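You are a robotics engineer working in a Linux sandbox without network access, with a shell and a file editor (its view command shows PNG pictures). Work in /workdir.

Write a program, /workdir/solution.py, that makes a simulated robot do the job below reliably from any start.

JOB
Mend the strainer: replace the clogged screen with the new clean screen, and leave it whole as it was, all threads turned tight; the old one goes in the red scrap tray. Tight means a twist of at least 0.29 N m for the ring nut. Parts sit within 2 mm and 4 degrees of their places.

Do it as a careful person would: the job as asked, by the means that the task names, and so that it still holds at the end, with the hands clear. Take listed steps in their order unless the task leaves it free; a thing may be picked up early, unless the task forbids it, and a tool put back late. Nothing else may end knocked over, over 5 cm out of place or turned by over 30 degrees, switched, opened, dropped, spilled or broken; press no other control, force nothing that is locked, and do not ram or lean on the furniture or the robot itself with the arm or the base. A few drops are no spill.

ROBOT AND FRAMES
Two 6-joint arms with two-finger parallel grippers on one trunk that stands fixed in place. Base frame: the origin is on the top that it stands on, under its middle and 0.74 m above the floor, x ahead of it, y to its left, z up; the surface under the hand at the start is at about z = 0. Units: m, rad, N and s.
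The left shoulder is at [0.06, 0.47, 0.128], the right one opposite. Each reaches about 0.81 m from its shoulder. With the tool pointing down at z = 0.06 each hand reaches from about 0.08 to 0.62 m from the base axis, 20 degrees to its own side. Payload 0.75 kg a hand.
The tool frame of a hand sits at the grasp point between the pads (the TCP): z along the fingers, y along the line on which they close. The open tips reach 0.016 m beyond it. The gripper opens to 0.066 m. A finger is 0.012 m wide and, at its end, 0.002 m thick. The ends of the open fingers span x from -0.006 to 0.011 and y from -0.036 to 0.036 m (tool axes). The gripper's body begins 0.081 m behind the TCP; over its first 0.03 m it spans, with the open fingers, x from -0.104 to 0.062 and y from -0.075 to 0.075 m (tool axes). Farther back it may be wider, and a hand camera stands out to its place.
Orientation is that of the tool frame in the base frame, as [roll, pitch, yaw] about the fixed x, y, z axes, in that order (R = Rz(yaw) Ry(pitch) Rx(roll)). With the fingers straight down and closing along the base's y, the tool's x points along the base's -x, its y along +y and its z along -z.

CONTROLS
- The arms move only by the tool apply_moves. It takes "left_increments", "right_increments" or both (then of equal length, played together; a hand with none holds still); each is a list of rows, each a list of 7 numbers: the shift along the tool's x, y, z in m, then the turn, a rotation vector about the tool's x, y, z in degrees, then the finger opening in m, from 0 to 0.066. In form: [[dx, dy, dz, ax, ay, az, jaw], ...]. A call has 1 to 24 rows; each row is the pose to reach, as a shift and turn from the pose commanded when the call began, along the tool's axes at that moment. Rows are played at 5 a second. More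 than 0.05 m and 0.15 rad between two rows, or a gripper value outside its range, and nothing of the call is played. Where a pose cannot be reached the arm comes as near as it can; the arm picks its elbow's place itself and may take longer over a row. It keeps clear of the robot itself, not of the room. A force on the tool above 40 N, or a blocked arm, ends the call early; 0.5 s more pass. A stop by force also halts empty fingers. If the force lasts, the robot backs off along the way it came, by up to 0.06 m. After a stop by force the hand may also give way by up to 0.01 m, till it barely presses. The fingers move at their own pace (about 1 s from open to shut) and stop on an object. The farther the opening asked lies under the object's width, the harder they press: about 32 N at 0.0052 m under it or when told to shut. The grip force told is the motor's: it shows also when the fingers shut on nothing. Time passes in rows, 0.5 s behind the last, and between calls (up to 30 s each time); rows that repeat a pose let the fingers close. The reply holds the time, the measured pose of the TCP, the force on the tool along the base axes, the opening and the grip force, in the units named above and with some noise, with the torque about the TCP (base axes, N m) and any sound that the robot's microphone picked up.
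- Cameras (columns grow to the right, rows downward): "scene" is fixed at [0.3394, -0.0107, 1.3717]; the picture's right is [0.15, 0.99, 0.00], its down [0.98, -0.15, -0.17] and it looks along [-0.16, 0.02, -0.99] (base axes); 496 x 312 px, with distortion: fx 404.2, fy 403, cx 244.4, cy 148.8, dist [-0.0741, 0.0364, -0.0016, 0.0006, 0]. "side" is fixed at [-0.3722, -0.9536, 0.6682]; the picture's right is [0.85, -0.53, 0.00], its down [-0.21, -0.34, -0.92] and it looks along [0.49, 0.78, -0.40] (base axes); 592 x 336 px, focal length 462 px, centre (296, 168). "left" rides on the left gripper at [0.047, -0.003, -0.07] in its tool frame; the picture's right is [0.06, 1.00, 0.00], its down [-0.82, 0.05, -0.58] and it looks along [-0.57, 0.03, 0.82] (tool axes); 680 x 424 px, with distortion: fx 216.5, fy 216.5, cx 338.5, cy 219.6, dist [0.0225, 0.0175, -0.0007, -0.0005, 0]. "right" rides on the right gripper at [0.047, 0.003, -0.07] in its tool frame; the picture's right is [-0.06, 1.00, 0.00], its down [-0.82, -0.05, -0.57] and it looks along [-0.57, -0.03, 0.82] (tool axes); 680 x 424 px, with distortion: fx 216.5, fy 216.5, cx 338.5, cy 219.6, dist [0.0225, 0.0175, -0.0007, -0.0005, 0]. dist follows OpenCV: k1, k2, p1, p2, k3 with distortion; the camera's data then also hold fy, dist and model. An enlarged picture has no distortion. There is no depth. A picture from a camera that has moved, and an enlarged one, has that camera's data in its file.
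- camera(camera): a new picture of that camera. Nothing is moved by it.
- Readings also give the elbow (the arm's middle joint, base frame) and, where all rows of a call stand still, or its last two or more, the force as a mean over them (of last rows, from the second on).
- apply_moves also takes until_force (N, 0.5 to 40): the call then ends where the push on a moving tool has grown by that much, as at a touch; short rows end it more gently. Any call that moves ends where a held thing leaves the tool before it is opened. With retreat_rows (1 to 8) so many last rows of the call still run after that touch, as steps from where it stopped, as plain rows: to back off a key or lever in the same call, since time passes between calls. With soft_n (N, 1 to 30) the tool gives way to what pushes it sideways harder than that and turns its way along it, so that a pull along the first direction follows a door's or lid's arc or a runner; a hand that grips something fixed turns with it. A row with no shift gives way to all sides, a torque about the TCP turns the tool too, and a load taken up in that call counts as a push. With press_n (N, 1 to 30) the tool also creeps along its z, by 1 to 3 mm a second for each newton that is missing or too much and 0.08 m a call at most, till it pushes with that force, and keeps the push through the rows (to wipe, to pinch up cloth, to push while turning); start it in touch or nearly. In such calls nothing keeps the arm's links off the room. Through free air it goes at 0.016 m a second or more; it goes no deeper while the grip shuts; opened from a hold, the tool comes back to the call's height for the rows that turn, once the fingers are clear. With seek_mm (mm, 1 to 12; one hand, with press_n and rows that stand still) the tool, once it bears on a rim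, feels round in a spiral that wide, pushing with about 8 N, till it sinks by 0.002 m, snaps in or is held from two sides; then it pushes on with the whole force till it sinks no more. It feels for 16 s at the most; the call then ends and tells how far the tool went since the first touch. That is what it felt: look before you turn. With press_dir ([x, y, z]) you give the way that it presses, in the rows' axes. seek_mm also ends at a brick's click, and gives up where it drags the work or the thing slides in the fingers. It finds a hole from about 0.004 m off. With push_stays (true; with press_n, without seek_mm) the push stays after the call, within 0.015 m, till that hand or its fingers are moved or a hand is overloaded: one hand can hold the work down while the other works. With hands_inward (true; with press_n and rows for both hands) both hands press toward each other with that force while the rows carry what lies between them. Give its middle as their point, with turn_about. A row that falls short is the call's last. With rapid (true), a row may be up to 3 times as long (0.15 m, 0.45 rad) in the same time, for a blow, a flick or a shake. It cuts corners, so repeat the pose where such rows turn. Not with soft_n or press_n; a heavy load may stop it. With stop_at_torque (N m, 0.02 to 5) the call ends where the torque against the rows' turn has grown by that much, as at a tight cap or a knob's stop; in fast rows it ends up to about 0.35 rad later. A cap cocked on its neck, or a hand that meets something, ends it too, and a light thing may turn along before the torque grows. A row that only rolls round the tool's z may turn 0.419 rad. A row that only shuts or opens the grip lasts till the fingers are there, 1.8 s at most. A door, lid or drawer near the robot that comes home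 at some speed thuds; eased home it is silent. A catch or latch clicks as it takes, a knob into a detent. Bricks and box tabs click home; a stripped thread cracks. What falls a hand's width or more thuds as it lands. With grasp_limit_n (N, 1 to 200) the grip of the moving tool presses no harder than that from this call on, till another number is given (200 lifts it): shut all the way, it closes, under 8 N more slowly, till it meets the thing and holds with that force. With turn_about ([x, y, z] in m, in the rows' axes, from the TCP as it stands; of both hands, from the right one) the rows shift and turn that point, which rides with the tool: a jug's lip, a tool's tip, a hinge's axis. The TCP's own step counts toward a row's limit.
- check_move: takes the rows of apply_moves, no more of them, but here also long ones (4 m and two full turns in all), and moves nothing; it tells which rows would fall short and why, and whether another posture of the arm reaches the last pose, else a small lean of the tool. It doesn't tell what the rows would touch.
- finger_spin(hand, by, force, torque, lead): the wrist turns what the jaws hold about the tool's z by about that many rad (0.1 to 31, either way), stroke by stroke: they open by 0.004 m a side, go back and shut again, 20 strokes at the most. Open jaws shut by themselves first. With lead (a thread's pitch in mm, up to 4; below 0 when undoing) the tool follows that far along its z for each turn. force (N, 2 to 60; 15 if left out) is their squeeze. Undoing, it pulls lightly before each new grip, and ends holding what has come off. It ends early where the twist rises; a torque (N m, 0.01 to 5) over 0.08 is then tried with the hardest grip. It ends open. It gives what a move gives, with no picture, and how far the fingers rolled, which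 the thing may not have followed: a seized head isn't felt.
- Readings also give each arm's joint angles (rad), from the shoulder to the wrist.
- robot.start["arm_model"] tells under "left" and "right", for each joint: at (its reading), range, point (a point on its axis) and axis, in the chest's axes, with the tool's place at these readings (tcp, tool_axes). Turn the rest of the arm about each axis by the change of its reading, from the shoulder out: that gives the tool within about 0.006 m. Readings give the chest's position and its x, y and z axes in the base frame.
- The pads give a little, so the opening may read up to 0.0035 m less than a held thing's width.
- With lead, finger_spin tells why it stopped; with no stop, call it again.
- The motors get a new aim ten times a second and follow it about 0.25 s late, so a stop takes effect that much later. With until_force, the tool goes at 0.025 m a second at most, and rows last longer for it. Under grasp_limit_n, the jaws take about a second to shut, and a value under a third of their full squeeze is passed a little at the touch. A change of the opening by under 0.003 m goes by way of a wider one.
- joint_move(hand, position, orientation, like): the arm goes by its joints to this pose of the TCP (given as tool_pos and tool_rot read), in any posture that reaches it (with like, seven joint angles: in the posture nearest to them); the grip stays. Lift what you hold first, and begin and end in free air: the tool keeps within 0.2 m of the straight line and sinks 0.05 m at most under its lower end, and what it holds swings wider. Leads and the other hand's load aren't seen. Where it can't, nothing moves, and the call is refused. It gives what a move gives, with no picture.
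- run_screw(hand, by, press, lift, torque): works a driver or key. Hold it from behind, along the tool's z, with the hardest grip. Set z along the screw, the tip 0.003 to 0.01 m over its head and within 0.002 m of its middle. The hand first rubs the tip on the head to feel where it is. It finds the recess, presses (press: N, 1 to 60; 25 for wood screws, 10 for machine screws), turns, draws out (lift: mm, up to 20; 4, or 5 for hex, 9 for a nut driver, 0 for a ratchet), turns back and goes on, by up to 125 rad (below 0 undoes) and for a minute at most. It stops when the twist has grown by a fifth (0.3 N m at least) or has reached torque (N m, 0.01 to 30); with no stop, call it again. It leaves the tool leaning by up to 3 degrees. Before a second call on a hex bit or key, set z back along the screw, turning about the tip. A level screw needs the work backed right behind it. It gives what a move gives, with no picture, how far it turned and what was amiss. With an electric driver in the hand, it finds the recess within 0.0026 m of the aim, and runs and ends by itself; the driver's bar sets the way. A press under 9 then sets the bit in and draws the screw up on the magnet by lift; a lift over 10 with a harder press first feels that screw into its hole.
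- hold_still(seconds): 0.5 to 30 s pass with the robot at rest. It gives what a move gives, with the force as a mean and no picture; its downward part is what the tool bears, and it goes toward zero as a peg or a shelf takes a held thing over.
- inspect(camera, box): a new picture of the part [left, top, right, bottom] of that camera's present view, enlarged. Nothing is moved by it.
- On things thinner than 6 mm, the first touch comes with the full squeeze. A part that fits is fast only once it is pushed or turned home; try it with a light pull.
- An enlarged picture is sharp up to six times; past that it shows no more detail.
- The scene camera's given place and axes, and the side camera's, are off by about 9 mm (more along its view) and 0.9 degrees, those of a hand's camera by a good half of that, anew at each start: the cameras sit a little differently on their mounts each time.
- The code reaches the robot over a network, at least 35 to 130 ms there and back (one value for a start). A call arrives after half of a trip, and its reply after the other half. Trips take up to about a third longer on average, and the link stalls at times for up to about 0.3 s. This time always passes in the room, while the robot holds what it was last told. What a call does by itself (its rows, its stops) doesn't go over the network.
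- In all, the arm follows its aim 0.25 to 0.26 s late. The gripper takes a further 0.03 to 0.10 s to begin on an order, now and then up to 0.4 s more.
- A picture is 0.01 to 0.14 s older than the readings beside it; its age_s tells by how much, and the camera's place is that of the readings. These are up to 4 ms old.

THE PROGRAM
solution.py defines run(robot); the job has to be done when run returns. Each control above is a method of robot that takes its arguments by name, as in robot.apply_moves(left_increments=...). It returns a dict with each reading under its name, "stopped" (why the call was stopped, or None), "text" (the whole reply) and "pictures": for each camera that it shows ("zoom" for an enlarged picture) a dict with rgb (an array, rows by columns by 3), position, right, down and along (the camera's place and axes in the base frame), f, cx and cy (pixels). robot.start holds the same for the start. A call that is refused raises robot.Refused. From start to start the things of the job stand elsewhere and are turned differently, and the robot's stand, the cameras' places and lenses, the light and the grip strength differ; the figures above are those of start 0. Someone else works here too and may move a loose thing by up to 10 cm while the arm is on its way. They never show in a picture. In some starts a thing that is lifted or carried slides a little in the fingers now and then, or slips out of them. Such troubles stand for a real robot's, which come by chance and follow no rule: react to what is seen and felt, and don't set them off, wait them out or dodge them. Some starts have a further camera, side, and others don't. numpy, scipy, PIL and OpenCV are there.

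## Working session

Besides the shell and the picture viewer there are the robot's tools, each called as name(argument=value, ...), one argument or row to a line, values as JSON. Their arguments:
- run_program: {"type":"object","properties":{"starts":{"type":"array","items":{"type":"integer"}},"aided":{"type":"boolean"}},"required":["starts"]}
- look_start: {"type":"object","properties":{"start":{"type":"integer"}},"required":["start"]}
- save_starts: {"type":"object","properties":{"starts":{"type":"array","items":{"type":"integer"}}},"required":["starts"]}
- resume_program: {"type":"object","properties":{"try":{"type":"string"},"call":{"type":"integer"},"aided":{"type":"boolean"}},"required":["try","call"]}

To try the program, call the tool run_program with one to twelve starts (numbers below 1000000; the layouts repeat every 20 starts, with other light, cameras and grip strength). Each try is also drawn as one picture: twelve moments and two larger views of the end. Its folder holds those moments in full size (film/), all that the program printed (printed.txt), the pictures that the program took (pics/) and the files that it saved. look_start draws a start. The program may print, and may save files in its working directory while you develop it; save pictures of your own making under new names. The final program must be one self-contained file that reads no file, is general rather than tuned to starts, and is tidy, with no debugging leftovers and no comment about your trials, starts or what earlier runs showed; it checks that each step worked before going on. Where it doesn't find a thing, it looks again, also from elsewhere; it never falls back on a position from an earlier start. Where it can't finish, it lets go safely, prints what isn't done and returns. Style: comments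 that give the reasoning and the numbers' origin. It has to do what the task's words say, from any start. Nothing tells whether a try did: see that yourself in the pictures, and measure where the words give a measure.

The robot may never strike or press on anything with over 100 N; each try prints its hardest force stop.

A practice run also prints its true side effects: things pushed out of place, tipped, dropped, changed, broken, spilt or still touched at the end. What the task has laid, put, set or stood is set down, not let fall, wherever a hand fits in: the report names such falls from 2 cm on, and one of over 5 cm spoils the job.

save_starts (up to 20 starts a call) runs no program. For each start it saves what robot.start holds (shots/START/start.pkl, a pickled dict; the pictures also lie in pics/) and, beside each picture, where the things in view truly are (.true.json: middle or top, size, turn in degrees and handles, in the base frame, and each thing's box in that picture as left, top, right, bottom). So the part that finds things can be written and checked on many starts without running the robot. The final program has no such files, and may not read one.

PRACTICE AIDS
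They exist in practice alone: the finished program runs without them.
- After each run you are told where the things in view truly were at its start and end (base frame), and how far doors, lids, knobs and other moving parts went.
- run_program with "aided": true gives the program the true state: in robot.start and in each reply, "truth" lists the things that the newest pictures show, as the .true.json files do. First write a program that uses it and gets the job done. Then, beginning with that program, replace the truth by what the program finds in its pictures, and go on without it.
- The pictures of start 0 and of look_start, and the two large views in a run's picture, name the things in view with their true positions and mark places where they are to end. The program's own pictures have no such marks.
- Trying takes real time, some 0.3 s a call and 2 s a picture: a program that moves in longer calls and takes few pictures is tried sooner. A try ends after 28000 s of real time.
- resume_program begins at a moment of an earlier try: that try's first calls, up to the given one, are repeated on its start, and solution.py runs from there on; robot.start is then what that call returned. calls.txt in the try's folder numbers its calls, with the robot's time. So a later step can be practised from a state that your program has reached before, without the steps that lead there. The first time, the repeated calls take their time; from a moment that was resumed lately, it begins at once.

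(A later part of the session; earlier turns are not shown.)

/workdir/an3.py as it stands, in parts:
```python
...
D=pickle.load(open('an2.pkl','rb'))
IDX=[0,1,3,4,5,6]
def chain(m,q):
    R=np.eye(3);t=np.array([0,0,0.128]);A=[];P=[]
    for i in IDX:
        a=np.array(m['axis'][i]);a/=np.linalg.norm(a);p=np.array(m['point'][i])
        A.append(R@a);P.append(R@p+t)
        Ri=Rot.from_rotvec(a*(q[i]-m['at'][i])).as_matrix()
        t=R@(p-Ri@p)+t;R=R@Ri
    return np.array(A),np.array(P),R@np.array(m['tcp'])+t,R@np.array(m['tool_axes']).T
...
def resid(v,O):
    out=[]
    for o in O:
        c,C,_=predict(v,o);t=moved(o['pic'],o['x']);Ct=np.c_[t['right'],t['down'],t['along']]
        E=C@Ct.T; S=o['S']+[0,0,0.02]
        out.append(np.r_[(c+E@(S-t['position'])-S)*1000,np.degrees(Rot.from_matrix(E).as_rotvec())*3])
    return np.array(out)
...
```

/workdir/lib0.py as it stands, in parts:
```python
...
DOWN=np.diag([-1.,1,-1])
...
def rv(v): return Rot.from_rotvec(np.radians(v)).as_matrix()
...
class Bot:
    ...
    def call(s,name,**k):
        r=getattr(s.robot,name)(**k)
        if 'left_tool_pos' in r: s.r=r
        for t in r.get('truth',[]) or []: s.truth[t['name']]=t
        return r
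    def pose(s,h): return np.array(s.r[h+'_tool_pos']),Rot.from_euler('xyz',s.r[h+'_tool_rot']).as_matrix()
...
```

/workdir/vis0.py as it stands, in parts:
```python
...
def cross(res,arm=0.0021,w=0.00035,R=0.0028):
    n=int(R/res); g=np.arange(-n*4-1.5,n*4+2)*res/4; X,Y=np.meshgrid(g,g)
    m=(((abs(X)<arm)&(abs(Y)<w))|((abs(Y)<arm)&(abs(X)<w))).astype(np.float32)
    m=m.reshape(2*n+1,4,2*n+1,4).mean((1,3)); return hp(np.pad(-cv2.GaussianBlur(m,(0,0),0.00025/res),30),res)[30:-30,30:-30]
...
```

```bash
cd /workdir; echo "pickle.dump({h['name']:h['x'] for h in H},open('an4.pkl','wb'))" >> an4.py; python3 an4.py >/dev/null; cat > an6.py <<'E'
from an3 import *
X=pickle.load(open('an4.pkl','rb'))
for d,O in D.items():
    x=X[d[-2:]+'l'];sig=np.array([.05]*6+[1e-5]*3+[1e-5]*3+[1e-2]*3+[.1]*3);v0=np.zeros(18);v0[6:12]=x
    r=least_squares(lambda v:np.r_[resid(v,O).ravel()/0.3,(v-v0)/sig],v0,x_scale=sig,loss='soft_l1')
    v=r.x;e=resid(v,O)
    print(d[-2:],'dq',np.round(np.degrees(v[:6]),1),'b',np.round(v[12:15]*1000,1),np.round(v[15:],3),'rms mm %.2f deg %.2f'%(np.sqrt(np.mean(e[:,:3]**2)),np.sqrt(np.mean(e[:,3:]**2))/3))
    if d[-2:] in('12','17','t4'): print(np.round(e/[1,1,1,3,3,3],2))
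E
python3 an6.py
```

```text
10 dq [ 0.3  0.1 -0.5  0.1 -1.5 -0.2] b [-7.   1.8 -4. ] [ 0.     0.003 -0.014] rms mm 0.22 deg 0.07
12 dq [-0.4  0.6 -1.2  0.3 -3.3 -0.2] b [-14.8   1.   -2.9] [-0.005  0.042 -0.049] rms mm 0.49 deg 0.05
[[ 0.01 -0.28 -0.25  0.04  0.04  0.03]
 [ 1.09  0.23 -0.03  0.03  0.04  0.04]
 [ 1.51  0.96  0.09 -0.01  0.06  0.03]
 [-0.64  0.12  0.09 -0.06  0.03 -0.02]
 [-0.93  0.75 -0.1   0.08  0.01  0.  ]
 [ 0.26 -0.35  0.11  0.    0.01  0.02]
 [-0.2  -0.52  0.26 -0.02  0.01 -0.02]
 [-0.2  -0.53 -0.    0.08 -0.1  -0.  ]
 [ 0.04 -0.16 -0.11 -0.16  0.01  0.03]
 [ 0.47  0.   -0.09 -0.1  -0.   -0.12]
 [-0.24  0.35  0.04  0.04 -0.05 -0.04]]
17 dq [-0.1 -0.4  0.4 -0.1 -0.   3. ] b [-0.  -0.1 -3.6] [ 0.009 -0.013  0.001] rms mm 0.54 deg 0.09
[[-0.    0.25  0.1   0.01  0.03 -0.  ]
 [-0.89 -0.08  0.    0.02  0.18  0.03]
 [-1.13 -1.35 -0.09 -0.16  0.27 -0.01]
 [ 1.2   0.07  0.04 -0.04 -0.11 -0.04]
 [ 1.77 -1.   -0.13 -0.07 -0.24 -0.03]
 [-0.22  0.09  0.07  0.    0.01 -0.02]
 [-0.05  0.09  0.02  0.04 -0.01  0.01]
 [-0.13  0.01 -0.04  0.08 -0.1   0.03]
 [ 0.12  0.   -0.02  0.03  0.03  0.03]
 [ 0.15  0.02  0.03  0.05  0.07  0.03]
 [ 0.1   0.24  0.01  0.02 -0.13 -0.02]]
18 dq [-0.2 -0.6  0.6  0.1 -0.1 -0.7] b [-0.1 -1.  -4. ] [ 0.015 -0.012  0.021] rms mm 0.43 deg 0.10
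19 dq [ 0.5  0.2 -0.2 -2.1 -1.2 -1. ] b [-2.7 -1.6 -1.2] [ 0.005  0.041 -0.039] rms mm 0.26 deg 0.09
t2 dq [-0.6 -0.  -0.5  1.6 -0.4  0.6] b [-2.6  2.1 -2.7] [ 0.013  0.037 -0.028] rms mm 0.41 deg 0.07
t4 dq [-0.8 -0.8  0.4  2.6 -1.   1.9] b [-1.6  0.7 -3.3] [ 0.016  0.016 -0.026] rms mm 0.40 deg 0.09
[[ 0.4   0.05  0.04  0.08  0.04  0.05]
 [ 0.87  0.79  0.08 -0.01  0.08  0.02]
 [ 0.52  1.32 -0.15  0.02 -0.04  0.02]
 [-0.45 -0.61  0.08  0.09 -0.04 -0.01]
 [-0.6   0.08 -0.   -0.01  0.02  0.02]
 [ 0.34 -0.03  0.01 -0.12 -0.01 -0.01]
 [-0.06 -0.24  0.22 -0.03  0.05 -0.03]
 [-0.08 -0.13 -0.09  0.15 -0.08  0.03]
 [-0.02 -0.21 -0.34 -0.14  0.16 -0.03]
 [-0.11 -0.11 -0.09 -0.18  0.21 -0.06]
 [-0.35  0.22  0.17  0.1  -0.28  0.  ]]
t6 dq [ 0.8 -0.5  0.6 -2.3 -2.7 -2.5] b [-7.5 -1.8 -4.3] [ 0.003 -0.012  0.002] rms mm 0.39 deg 0.05
```

```bash
cd /workdir; cat > e3.py <<'E'
def run(robot):
    b=Bot(robot); h='left'
    S=np.array(b.truth['ring nut']['centre'])*[1,1,0]
    pc,Rc=b.pose(h); out=[]
    def to(p,R,hold=1,n=None):
        nonlocal pc,Rc
        d=Rc.T@(p-pc); w=np.degrees(Rot.from_matrix(Rc.T@R).as_rotvec())
        n=n or int(max(1,np.ceil(np.linalg.norm(d)/0.03),np.ceil(np.linalg.norm(w)/7)))
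        rows=[[float(x) for x in [*(d*k/n),*(w*k/n),0.066]] for k in range(1,n+1)]
        r=b.call('apply_moves',left_increments=rows+[rows[-1]]*hold); pc,Rc=p,R
        out.append((pc,Rc,{k:v for k,v in r.items() if k.startswith('left') or k=='time'}))
    C=S+[0,0,0.16]
    to(C,DOWN)
    for k in range(4): to(C,DOWN,hold=4)
    for ax in (2,0,1):
        for s in [2,4,6,8,10,13,16,20,17,14,11,8,5,2,-1,-4,-7,-10,-15,-20,-15,-10,-5,0]:
            to(C+np.eye(3)[ax]*s/1000,DOWN)
    for ax in (2,0,1):
        for s in [0.5,1,1.5,2,3,2.5,2,1.5,1,0.5,0,-1,-3,-2,-1,0]:
            to(C,rv(np.eye(3)[ax]*s)@DOWN)
    pickle.dump((out,robot.start['arm_model']),open('hyst.pkl','wb'))
E
cat lib0.py e3.py > solution.py
```

```text
(no output)
```

run_program(
  starts=[16,12],
  aided=true,
)

```text
start 16: the program ran to its end; ended at 123 s after 125 calls; force stops 0; side effects: none; picture: runs/005_start16/film.png
truly, at the start (base frame, m): clean screen middle [0.185, -0.058, 0.028], turned 97.0 degrees; strainer bowl middle [0.2, 0.08, 0.071], turned -90.0 degrees; ring nut middle [0.2, 0.08, 0.046], turned -90.0 degrees; clogged screen middle [0.2, 0.08, 0.066], turned -90.0 degrees; red scrap tray top [0.35, -0.21, 0.004], turned -93.0 degrees; scrap tray middle [0.35, -0.21, 0.018], turned -93.0 degrees; leaflet middle [0.504, 0.128, 0.133], turned -100.0 degrees; descaler tub middle [0.585, -0.165, 0.048], turned -99.0 degrees; spring tub middle [0.51, -0.37, 0.03], turned -106.0 degrees; gaskets carton middle [0.605, -0.29, 0.025], turned -93.0 degrees; washer tub middle [0.495, -0.46, 0.022], turned -109.0 degrees; sealant bottle middle [0.445, 0.44, 0.051], turned -77.0 degrees
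truly, at the end (base frame, m): clean screen middle [0.185, -0.058, 0.028], turned 97.0 degrees; strainer bowl middle [0.2, 0.08, 0.071], turned -90.0 degrees; ring nut middle [0.2, 0.08, 0.046], turned -90.0 degrees; clogged screen middle [0.2, 0.08, 0.066], turned -90.0 degrees; red scrap tray top [0.35, -0.21, 0.004], turned -93.0 degrees; scrap tray middle [0.35, -0.21, 0.018], turned -93.0 degrees; leaflet middle [0.504, 0.128, 0.133], turned -100.0 degrees; descaler tub middle [0.585, -0.165, 0.048], turned -99.0 degrees; spring tub middle [0.51, -0.37, 0.03], turned -106.0 degrees; gaskets carton middle [0.605, -0.29, 0.025], turned -93.0 degrees; washer tub middle [0.495, -0.46, 0.022], turned -109.0 degrees; sealant bottle middle [0.445, 0.44, 0.051], turned -77.0 degrees

start 12: the program ran to its end; ended at 127 s after 125 calls; force stops 0; side effects: none; picture: runs/005_start12/film.png
truly, at the start (base frame, m): clean screen middle [0.145, -0.005, 0.028], turned 131.0 degrees; strainer bowl middle [0.3, 0.08, 0.071], turned -90.0 degrees; ring nut middle [0.3, 0.08, 0.046], turned -90.0 degrees; clogged screen middle [0.3, 0.08, 0.066], turned -90.0 degrees; red scrap tray top [0.366, -0.151, 0.004], turned -121.0 degrees; scrap tray middle [0.366, -0.151, 0.018], turned -121.0 degrees; leaflet middle [0.596, 0.112, 0.133], turned -84.0 degrees; descaler tub middle [0.685, -0.165, 0.048], turned -99.0 degrees; sealant bottle middle [0.545, 0.44, 0.051], turned -77.0 degrees; spring tub middle [0.61, -0.37, 0.03], turned -106.0 degrees
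truly, at the end (base frame, m): clean screen middle [0.145, -0.005, 0.028], turned 131.0 degrees; strainer bowl middle [0.3, 0.08, 0.071], turned -90.0 degrees; ring nut middle [0.3, 0.08, 0.046], turned -90.0 degrees; clogged screen middle [0.3, 0.08, 0.066], turned -90.0 degrees; red scrap tray top [0.366, -0.151, 0.004], turned -121.0 degrees; scrap tray middle [0.366, -0.151, 0.018], turned -121.0 degrees; leaflet middle [0.596, 0.112, 0.133], turned -84.0 degrees; descaler tub middle [0.685, -0.165, 0.048], turned -99.0 degrees; spring tub middle [0.61, -0.37, 0.03], turned -106.0 degrees
```

```bash
cd /workdir; python3 -c "import matplotlib; print(matplotlib.__version__)"; cat > an7.py <<'E'
from an3 import *
import sys
def ik(m,p,R,q):
    q=np.array(q,float)
    for _ in range(8):
        A,P,p0,R0=chain(m,q);J=np.c_[np.cross(A,p0-P),A].T
        q[IDX]+=np.linalg.solve(J,np.r_[p-p0,Rot.from_matrix(R@R0.T).as_rotvec()])
    return q[IDX]
for s in(16,12):
    out,arm=pickle.load(open(f'runs/005_start{s}/hyst.pkl','rb'));m=arm['left'];prev=None
    for i,(pc,Rc,r) in enumerate(out):
        q=r['left_joint angles'];p=np.array(r['left_tool_pos']);R=Rot.from_euler('xyz',r['left_tool_rot']).as_matrix()
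        qc=ik(m,pc,Rc,q);qm=ik(m,p,R,q)
        if prev is not None and (i<30 or (s==16 and (i in range(30,53,2) or 77<=i<93))):
            print(i,'%.1f'%r['time'],'cmd',np.round((pc-out[0][0])*1000).astype(int),'err',np.round((p-pc)*1000,1),'e',np.round((qc-qm)*1000).astype(int),'dq',np.round((qm-prev)*1000).astype(int),r['left_wrist_force'])
        prev=qm
E
python3 an7.py
```

```text
1 3.6 cmd [0 0 0] err [ 0.6 -0.8 -0.8] e [  1  -9  10  -1 -10   7] dq [ 0 -1  2  0 -1 -2] [5.4, -11.3, 4.3]
2 5.1 cmd [0 0 0] err [ 0.4 -0.6 -0.9] e [ 1 -8  9 -1 -9  7] dq [ 0 -1  1  0 -1  0] [4.9, -10.6, 3.4]
3 6.7 cmd [0 0 0] err [ 0.3 -0.5 -0.9] e [  1  -9   9  -1 -10   6] dq [0 0 0 0 1 0] [5.0, -8.8, 1.3]
4 8.2 cmd [0 0 0] err [ 0.4 -0.6 -0.9] e [  1  -9  10  -1 -10   7] dq [ 0  0 -1  0  0  0] [4.9, -8.5, 2.3]
5 9.2 cmd [0 0 2] err [ 0.3 -0.5 -2.9] e [  1 -10   4  -1  -4   6] dq [0 0 1 0 0 0] [3.2, -10.4, 1.7]
6 10.1 cmd [0 0 4] err [-0.1 -0.1 -4.7] e [  0 -10  -1  -1   0   6] dq [0 0 0 0 3 0] [0.3, 1.7, -6.1]
7 11.1 cmd [0 0 6] err [-0.4  0.7 -6.4] e [  0 -10  -8   0   4   6] dq [ 0 -2  1 -1  2  0] [-1.6, 4.5, -6.9]
8 12.0 cmd [0 0 8] err [-0.3  0.9 -7. ] e [  1 -11  -9  -2   4   7] dq [-1  0 -4  2  6 -1] [-1.7, 4.8, -8.9]
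9 13.0 cmd [ 0  0 10] err [-0.6  0.8 -7.2] e [  0 -12  -8  -1   3   6] dq [ 1  0 -6 -1  8  1] [-0.6, 5.3, -8.7]
10 13.9 cmd [ 0  0 13] err [-0.7  0.7 -7.4] e [ -1 -13  -7  -1   1   5] dq [ 1  0 -9 -1 11  1] [-1.6, 3.9, -8.9]
11 14.9 cmd [ 0  0 16] err [-0.6  0.3 -7.8] e [ -1 -14  -6  -1   2   5] dq [ 0  0 -9  0  9  0] [-0.1, 3.7, -8.0]
12 15.8 cmd [ 0  0 20] err [-0.8  0.9 -9.1] e [  0 -15 -10  -1   2   4] dq [ 0 -1 -8  1 12  0] [-0.7, 2.4, -8.2]
13 16.8 cmd [ 0  0 17] err [-0.8  0.8 -5.8] e [ -1 -13  -2   0  -6   3] dq [ 1 -1  0 -2 -1  1] [2.5, -4.5, -1.5]
14 17.8 cmd [ 0  0 14] err [-0.1 -0.8 -2.8] e [  0 -11   7  -1  -7   5] dq [-1  0  0  1 -9 -2] [4.7, -11.5, 3.3]
15 18.7 cmd [ 0  0 11] err [-0.1 -1.1 -1.6] e [ -1 -10   8   0  -7   5] dq [  1  -1   7  -1 -10   1] [4.7, -13.9, 4.4]
16 19.7 cmd [0 0 8] err [ 0.  -1.5 -0.6] e [-1 -9 11  0 -8  4] dq [ 0  1  6  0 -9  0] [5.6, -12.4, 4.7]
17 20.6 cmd [0 0 5] err [-0.3 -0.4 -1.8] e [-1 -6  2 -1 -3  5] dq [ -1  -1  16   1 -14  -1] [4.6, -11.5, 4.4]
18 21.6 cmd [0 0 2] err [-0.4 -0.6 -1. ] e [-1 -5  3 -1 -3  5] dq [  1   0   7   0 -10   1] [5.1, -11.8, 6.0]
19 22.5 cmd [ 0  0 -1] err [-0.3 -0.6  0.3] e [-1 -4  7 -1 -7  5] dq [ 0  1  4  0 -5  0] [4.3, -12.0, 5.8]
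20 23.5 cmd [ 0  0 -4] err [-0.3 -0.6  0.9] e [-1 -1  5  0 -4  4] dq [  0  -1   9  -1 -12   1] [4.1, -10.1, 5.3]
21 24.4 cmd [ 0  0 -7] err [-0.4 -0.3  0.8] e [-1  1  1 -1 -1  5] dq [  0  -1  11   1 -13  -1] [2.9, -8.5, 6.0]
22 25.4 cmd [  0   0 -10] err [-0.2 -0.6  2.4] e [-1  3  5  1 -3  3] dq [ 0  0  4 -1 -7  2] [2.3, -7.8, 6.0]
23 26.3 cmd [  0   0 -15] err [-0.4 -0.4  3.1] e [-1  6  2  0 -1  4] dq [  0   0  14   1 -17   0] [2.4, -6.5, 6.0]
24 27.3 cmd [  0   0 -20] err [-0.2 -0.9  5.8] e [ 0 10  6 -2 -3  4] dq [ -1  -1   9   1 -14  -1] [2.3, -3.3, 5.8]
25 28.2 cmd [  0   0 -15] err [-0.6  0.2  0.8] e [-1  6 -5  0  6  4] dq [ 1  1 -1 -1  7  0] [-1.6, 5.3, -2.6]
26 29.2 cmd [  0   0 -10] err [-1.1  1.8 -2.4] e [ -1   2 -12  -1   5   5] dq [ 0  0 -6  1 16 -1] [-4.2, 9.8, -6.0]
27 30.2 cmd [ 0  0 -5] err [-1.2  1.5 -3.7] e [ -1   0 -13   0   8   4] dq [  1  -1 -11   0  13   1] [-3.7, 9.7, -7.2]
28 31.1 cmd [0 0 0] err [-0.7  0.8 -3.9] e [ 0 -4 -8 -2  4  6] dq [ -1   1 -18   1  19  -1] [-2.8, 8.6, -6.0]
29 32.1 cmd [2 0 0] err [-1.9  0.5 -2.6] e [-4 -2 -6  0  2  0] dq [-1  0 -4 -2  3  1] [-4.2, 9.7, -6.6]
30 33.0 cmd [4 0 0] err [-2.   1.  -2.3] e [-4  0 -8  0  2  0] dq [-5  0 -2  0  1 -5] [-3.9, 9.4, -6.5]
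32 34.9 cmd [8 0 0] err [-1.5  1.2 -0.6] e [ -2   5 -10   0   5   1] dq [-3  1 -4 -1  0 -3] [-5.0, 12.5, -6.3]
34 36.9 cmd [13  0  0] err [-1.7  1.1  2.2] e [-3 11 -8 -1  4  1] dq [-7  1 -8  0  2 -7] [-6.9, 15.3, -6.1]
36 38.8 cmd [20  0  0] err [-1.9  1.1  2.5] e [-4 12 -9  1  4  0] dq [ -6   6 -10   0   4  -6] [-6.4, 15.9, -5.1]
38 40.7 cmd [14  0  0] err [ 1.3 -0.3  2.7] e [2 4 3 1 0 7] dq [ 7  0 -1  0  0  5] [1.5, -2.5, 2.8]
40 42.6 cmd [8 0 0] err [ 2.4 -1.5  1.6] e [ 4 -3  9  0 -1 10] dq [ 5 -1  2  0 -1  5] [3.5, -7.1, 4.6]
42 44.5 cmd [2 0 0] err [ 2.3 -1.1 -1.8] e [  4 -11   9   1  -4   9] dq [7 0 4 0 0 8] [5.3, -11.4, 4.7]
44 46.4 cmd [-4  0  0] err [ 2.1 -1.2 -4.8] e [  3 -16   6   1  -1   9] dq [ 8  0  2 -1  0  6] [5.4, -13.9, 2.7]
46 48.3 cmd [-10   0   0] err [ 1.7 -2.1 -6.8] e [  3 -23  10  -1  -3   7] dq [ 8  1 -1 -1  2  8] [6.7, -17.7, 2.6]
48 50.2 cmd [-20   0   0] err [ 2.  -2.  -8.2] e [  3 -25   7   1   0   8] dq [10 -5  7  0 -2  9] [7.1, -18.5, 3.8]
50 52.1 cmd [-10   0   0] err [-1.8  0.2 -7.7] e [ -4 -13  -8   0   5   0] dq [-11  -2   2   0  -2 -11] [-1.0, 0.7, -6.0]
52 54.1 cmd [0 0 0] err [-1.4  0.  -2.9] e [-3 -4 -4  0  2  0] dq [-10   2 -14   0   6 -10] [-4.3, 9.5, -7.0]
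77 78.2 cmd [0 0 0] err [-0.4 -1.8 -7.9] e [ -3 -21   2   1   2   5] dq [ 0 -3  2  0 -4  4] [6.1, -17.7, 3.4]
78 79.1 cmd [0 0 0] err [ 0.1 -1.4 -7.9] e [ -2 -21   3   2   0  -2] dq [-1  0  0 -1  2 16] [3.1, -8.9, -2.3]
79 80.0 cmd [0 0 0] err [ 0.1 -1.4 -7.7] e [ -2 -21   3   2   0   7] dq [ 0  0 -1  0  1  0] [3.4, -7.1, -2.7]
80 81.0 cmd [0 0 0] err [-0.4 -0.9 -7.4] e [ -2 -20   3   1  -3   6] dq [ 0 -1  0  1  3  9] [1.3, -6.3, -4.0]
81 82.0 cmd [0 0 0] err [ 0.  -1.7 -7.2] e [ -3 -20   3   3   1  -1] dq [ 0  0  0 -1 -4 25] [5.5, -16.5, 2.7]
82 82.9 cmd [0 0 0] err [ 0.3 -1.5 -7.1] e [ -3 -19   3   5   1  -5] dq [ 0 -1  1 -2 -1 -5] [2.3, -9.0, -1.8]
83 84.0 cmd [0 0 0] err [-0.2 -1.6 -6.9] e [ -3 -19   4   2   0  -5] dq [  0   0  -1   3   2 -10] [2.2, -9.1, -1.8]
84 85.0 cmd [0 0 0] err [ 0.4 -1.3 -6.8] e [ -2 -18   3   5   1  -9] dq [ 0 -1  1 -3 -1 -5] [3.9, -10.1, -0.8]
85 86.0 cmd [0 0 0] err [ 0.3 -1.2 -6.7] e [ -3 -18   2   5   1  -9] dq [ 0 -1  0  0  0 -9] [4.4, -10.2, -0.4]
86 86.9 cmd [0 0 0] err [ 0.4 -1.1 -6.7] e [ -2 -18   2   5   1  -9] dq [ 0  0  0  0  0 -8] [3.0, -10.2, -0.3]
87 87.9 cmd [0 0 0] err [-0.1 -1.1 -6.6] e [ -1 -17   1   1   1  -5] dq [ -1  -1   1   4  -1 -13] [3.2, -11.5, -0.3]
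88 88.8 cmd [0 0 0] err [ 0.2 -0.9 -6.5] e [ -2 -17   2   4   0 -11] dq [  0   0  -1  -3   2 -11] [3.6, -12.7, 2.0]
89 89.8 cmd [0 0 0] err [ 0.1 -0.8 -6.5] e [ -2 -15   0   2   2  -4] dq [  0  -1   2   1  -2 -43] [3.3, -11.8, 1.6]
90 90.7 cmd [0 0 0] err [ 0.4 -0.6 -6.4] e [ -1 -15  -1   3   2   0] dq [ 0 -1  0 -1  0 14] [3.4, -8.9, -1.2]
91 91.7 cmd [0 0 0] err [ 0.6 -0.6 -6.2] e [ -2 -16   1   6   0   0] dq [ 1  1 -2 -2  2 17] [3.3, -6.3, -1.4]
92 92.6 cmd [0 0 0] err [ 0.  -0.6 -6.3] e [ -1 -15   0   1   1   8] dq [-1 -1  2  5 -1 10] [2.0, -4.6, -3.5]
1 3.4 cmd [0 0 0] err [-0.5  3.   2.5] e [ 2  9 -5  2 -7 -2] dq [ 0  2 -3  0  1  0] [-7.1, 13.0, -1.9]
2 5.0 cmd [0 0 0] err [-0.4  2.6  2.8] e [ 1  9 -5  3 -5 -3] dq [ 1 -1  0 -1 -2  1] [-7.7, 12.6, -2.3]
3 6.6 cmd [0 0 0] err [-0.3  2.3  2.8] e [ 1  8 -3  3 -5 -3] dq [ 0  1 -2  0  1  0] [-5.8, 10.6, -0.7]
4 8.1 cmd [0 0 0] err [-0.2  1.9  2.7] e [ 1  8 -3  1 -3 -1] dq [ 0  0  0  1 -2 -2] [-6.7, 9.7, -0.4]
5 9.1 cmd [0 0 2] err [-0.1  1.5  1.4] e [ 0  8 -7  3  3 -3] dq [ 1  0 -2 -1  0  3] [-7.1, 13.4, -5.5]
6 10.1 cmd [0 0 4] err [0.2 1.5 1.3] e [ 1  6 -5  3  1 -3] dq [ 0  1 -7 -1  8  0] [-8.8, 14.1, -6.6]
7 11.1 cmd [0 0 6] err [0.1 1.2 0.9] e [ 1  5 -4  1  1 -3] dq [ 0  1 -7  2  7  0] [-8.4, 14.2, -6.6]
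8 12.1 cmd [0 0 8] err [0.  1.3 0.4] e [ 1  5 -7  1  3 -1] dq [ 0 -1 -4  0  5 -2] [-9.0, 14.2, -6.6]
9 13.0 cmd [ 0  0 10] err [0.3 0.9 0.8] e [ 0  4 -4  3  2 -2] dq [ 1  0 -9 -2  7  1] [-8.0, 15.1, -7.2]
10 14.0 cmd [ 0  0 13] err [ 0.1  1.2 -1. ] e [ 0  2 -6  4  2 -4] dq [ 0  2 -7  0  9  2] [-8.3, 12.7, -7.5]
11 15.0 cmd [ 0  0 16] err [ 0.2  0.8 -1. ] e [ 0  0 -4  4  2 -4] dq [  0   1 -11   0  10   0] [-7.4, 14.7, -7.4]
12 16.0 cmd [ 0  0 20] err [-0.3  1.2 -2.1] e [ 0  1 -9  2  4 -4] dq [ 0 -1 -8  1 11  0] [-6.8, 11.8, -6.9]
13 17.0 cmd [ 0  0 17] err [-0.3  1.1  1. ] e [ 0  1  1  2 -7 -4] dq [ 0  0 -1  0  0  0] [-1.8, 4.6, 0.9]
14 17.9 cmd [ 0  0 14] err [0.7 0.1 3.6] e [ 0  2  9  3 -7 -3] dq [-1  0  2  0 -9 -1] [2.4, -5.3, 5.6]
15 18.9 cmd [ 0  0 11] err [ 0.7 -0.3  4.7] e [ 0  3 11  2 -8 -4] dq [ 0  0  6  0 -9  0] [2.7, -4.1, 5.0]
16 19.9 cmd [0 0 8] err [0.7 0.1 4.1] e [ 0  2 10  3 -9 -3] dq [ 0  1 10  0 -9  0] [1.4, -3.0, 6.3]
17 20.9 cmd [0 0 5] err [ 0.9 -0.5  4.8] e [ 0  2 13  2 -9 -2] dq [ 0  1  6  0 -9 -2] [2.5, -2.7, 6.2]
18 21.9 cmd [0 0 2] err [0.7 0.  4.5] e [ 0  4  9  2 -7 -2] dq [  0  -1  13   0 -12   0] [2.1, -3.5, 6.1]
19 22.9 cmd [ 0  0 -1] err [ 0.8 -0.3  5.7] e [ 0  6 11  3 -8 -2] dq [ 0  0  7 -1 -9  1] [2.3, -2.9, 7.5]
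20 23.8 cmd [ 0  0 -4] err [ 0.7 -0.4  6.4] e [  0   6  12   3 -10  -2] dq [ 0  1  6  0 -7  0] [1.8, -2.6, 6.3]
21 24.8 cmd [ 0  0 -7] err [ 0.6 -0.4  5.6] e [-1  6 10  3 -7 -3] dq [  0   1  11   0 -12   0] [1.5, -1.8, 6.5]
22 25.8 cmd [  0   0 -10] err [ 0.8 -0.2  6.6] e [ 0  8 10  3 -8 -2] dq [ 0  0  7  0 -8  0] [1.3, -2.2, 6.3]
23 26.8 cmd [  0   0 -15] err [0.6 0.1 6. ] e [ 0  8  8  3 -7 -2] dq [  0   2  16   0 -16   0] [1.6, -1.9, 6.8]
24 27.8 cmd [  0   0 -20] err [ 0.6 -0.2  6.5] e [-1  9  8  4 -7 -3] dq [  1   2  12  -1 -16   1] [1.4, -1.7, 6.1]
25 28.8 cmd [  0   0 -15] err [0.2 0.7 1.4] e [ 0  6 -5  2  4 -2] dq [-1  0  0  2  4 -1] [-7.6, 13.2, -3.6]
26 29.7 cmd [  0   0 -10] err [-0.1  1.2 -0.4] e [ 0  4 -7  3  4 -2] dq [  0   0 -11  -1  16   1] [-8.7, 13.0, -5.4]
27 30.7 cmd [ 0  0 -5] err [-0.3  1.2 -1.6] e [-1  2 -9  4  4 -3] dq [  0  -1 -12   0  15   0] [-6.5, 13.0, -6.4]
28 31.7 cmd [0 0 0] err [ 0.3  0.6 -1.4] e [ 0 -1 -4  4  2 -2] dq [  0   1 -19   0  18   0] [-7.8, 11.3, -6.4]
29 32.7 cmd [2 0 0] err [-1.   0.1  0.2] e [-3  2 -2  3  0 -7] dq [-1  1 -7  1  4  1] [-7.8, 13.6, -6.3]Traceback (most recent call last):
  File "<string>", line 1, in <module>
    import matplotlib; print(matplotlib.__version__)
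    ^^^^^^^^^^^^^^^^^
ModuleNotFoundError: No module named 'matplotlib'
```

```bash
cd /workdir; cat > an8.py <<'E'
from an3 import *
def ik(m,p,R,q):
    q=np.array(q,float)
    for _ in range(8):
        A,P,p0,R0=chain(m,q);J=np.c_[np.cross(A,p0-P),A].T
        q[IDX]+=np.linalg.solve(J,np.r_[p-p0,Rot.from_matrix(R@R0.T).as_rotvec()])
    return q[IDX],J
for s in(16,12):
    out,arm=pickle.load(open(f'runs/005_start{s}/hyst.pkl','rb'));m=arm['left'];E=[];T=[];Q=[];Qr=[]
    for i,(pc,Rc,r) in enumerate(out):
        q=r['left_joint angles'];p=np.array(r['left_tool_pos']);R=Rot.from_euler('xyz',r['left_tool_rot']).as_matrix()
        qc,_=ik(m,pc,Rc,q);qm,J=ik(m,p,R,q);E.append(qc-qm);T.append(J.T@np.r_[r['left_wrist_force'],r['left_wrist_torque']]);Q.append(qm);Qr.append(np.array(q)[IDX])
    E=np.array(E)*1000;T=np.array(T);Q=np.array(Q)*1000;Qr=np.array(Qr)*1000;dq=np.diff(Q,axis=0)
    print('ik vs read',np.std(Q-Qr,axis=0))
    for j in range(6):
        a,b=np.polyfit(T[:,j],E[:,j],1);up=np.r_[False,dq[:,j]>3.5];dn=np.r_[False,dq[:,j]<-3.5]
        print(j,'mrad/Nm %.1f off %.1f res %.1f'%(a,b,np.std(E[:,j]-a*T[:,j]-b)),'| up e %.1f+-%.1f T %.2f+-%.2f'%(E[up,j].mean(),E[up,j].std(),T[up,j].mean(),T[up,j].std()),'| dn e %.1f+-%.1f T %.2f+-%.2f'%(E[dn,j].mean(),E[dn,j].std(),T[dn,j].mean(),T[dn,j].std()))
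print(np.sort(np.unique(Qr[:,2]))[:30])
E
python3 an8.py 2>&1 | grep -v -i warn
```

```text
ik vs read [0.6657 0.8196 0.9188 1.032  1.0512 0.9709]
0 mrad/Nm -5.1 off -1.1 res 1.8 | up e 2.1+-1.9 T -0.32+-0.15 | dn e -2.7+-1.3 T 0.20+-0.20
1 mrad/Nm 1.8 off -6.7 res 11.5 | up e 12.5+-1.1 T 1.56+-0.18 | dn e -23.1+-1.7 T -0.28+-0.31
2 mrad/Nm -1.7 off -1.0 res 3.1 | up e 6.0+-2.4 T -4.44+-1.12 | dn e -8.9+-2.5 T 4.64+-0.98
3 mrad/Nm 1.7 off 1.2 res 2.4 | up e 4.4+-2.6 T -0.01+-0.10 | dn e 1.8+-2.3 T -0.03+-0.08
4 mrad/Nm 1.2 off 0.6 res 3.7 | up e 4.1+-2.5 T 1.79+-1.14 | dn e -3.1+-2.8 T -2.16+-1.15
5 mrad/Nm -69.8 off 2.8 res 3.4 | up e 5.3+-3.5 T -0.02+-0.03 | dn e -2.4+-4.2 T 0.04+-0.03
ik vs read [0.6425 0.8749 1.1762 0.7287 1.1574 1.0023]
0 mrad/Nm -4.9 off -0.6 res 1.8 | up e 1.8+-0.9 T -0.24+-0.22 | dn e -3.0+-1.0 T 0.30+-0.12
1 mrad/Nm 2.2 off -8.2 res 14.3 | up e 8.9+-0.9 T 1.81+-0.30 | dn e -30.2+-1.6 T -0.52+-0.23
2 mrad/Nm -1.5 off 1.6 res 3.3 | up e 9.0+-2.2 T -4.07+-1.42 | dn e -6.2+-2.4 T 4.96+-0.81
3 mrad/Nm 1.0 off 2.9 res 2.3 | up e 5.3+-2.7 T 0.01+-0.08 | dn e -0.4+-1.7 T 0.01+-0.07
4 mrad/Nm 1.3 off -2.5 res 3.9 | up e 2.9+-2.6 T 2.54+-0.90 | dn e -6.8+-2.5 T -2.06+-1.49
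5 mrad/Nm -59.1 off -3.5 res 2.7 | up e -0.3+-2.5 T -0.04+-0.02 | dn e -6.1+-2.0 T 0.03+-0.02
[1222. 1232. 1246. 1257. 1262. 1265. 1267. 1271. 1272. 1274. 1276. 1281. 1283. 1285. 1286. 1288. 1290. 1292. 1293. 1295. 1297. 1299. 1300. 1302. 1304. 1306. 1307. 1309. 1311. 1312.]
```

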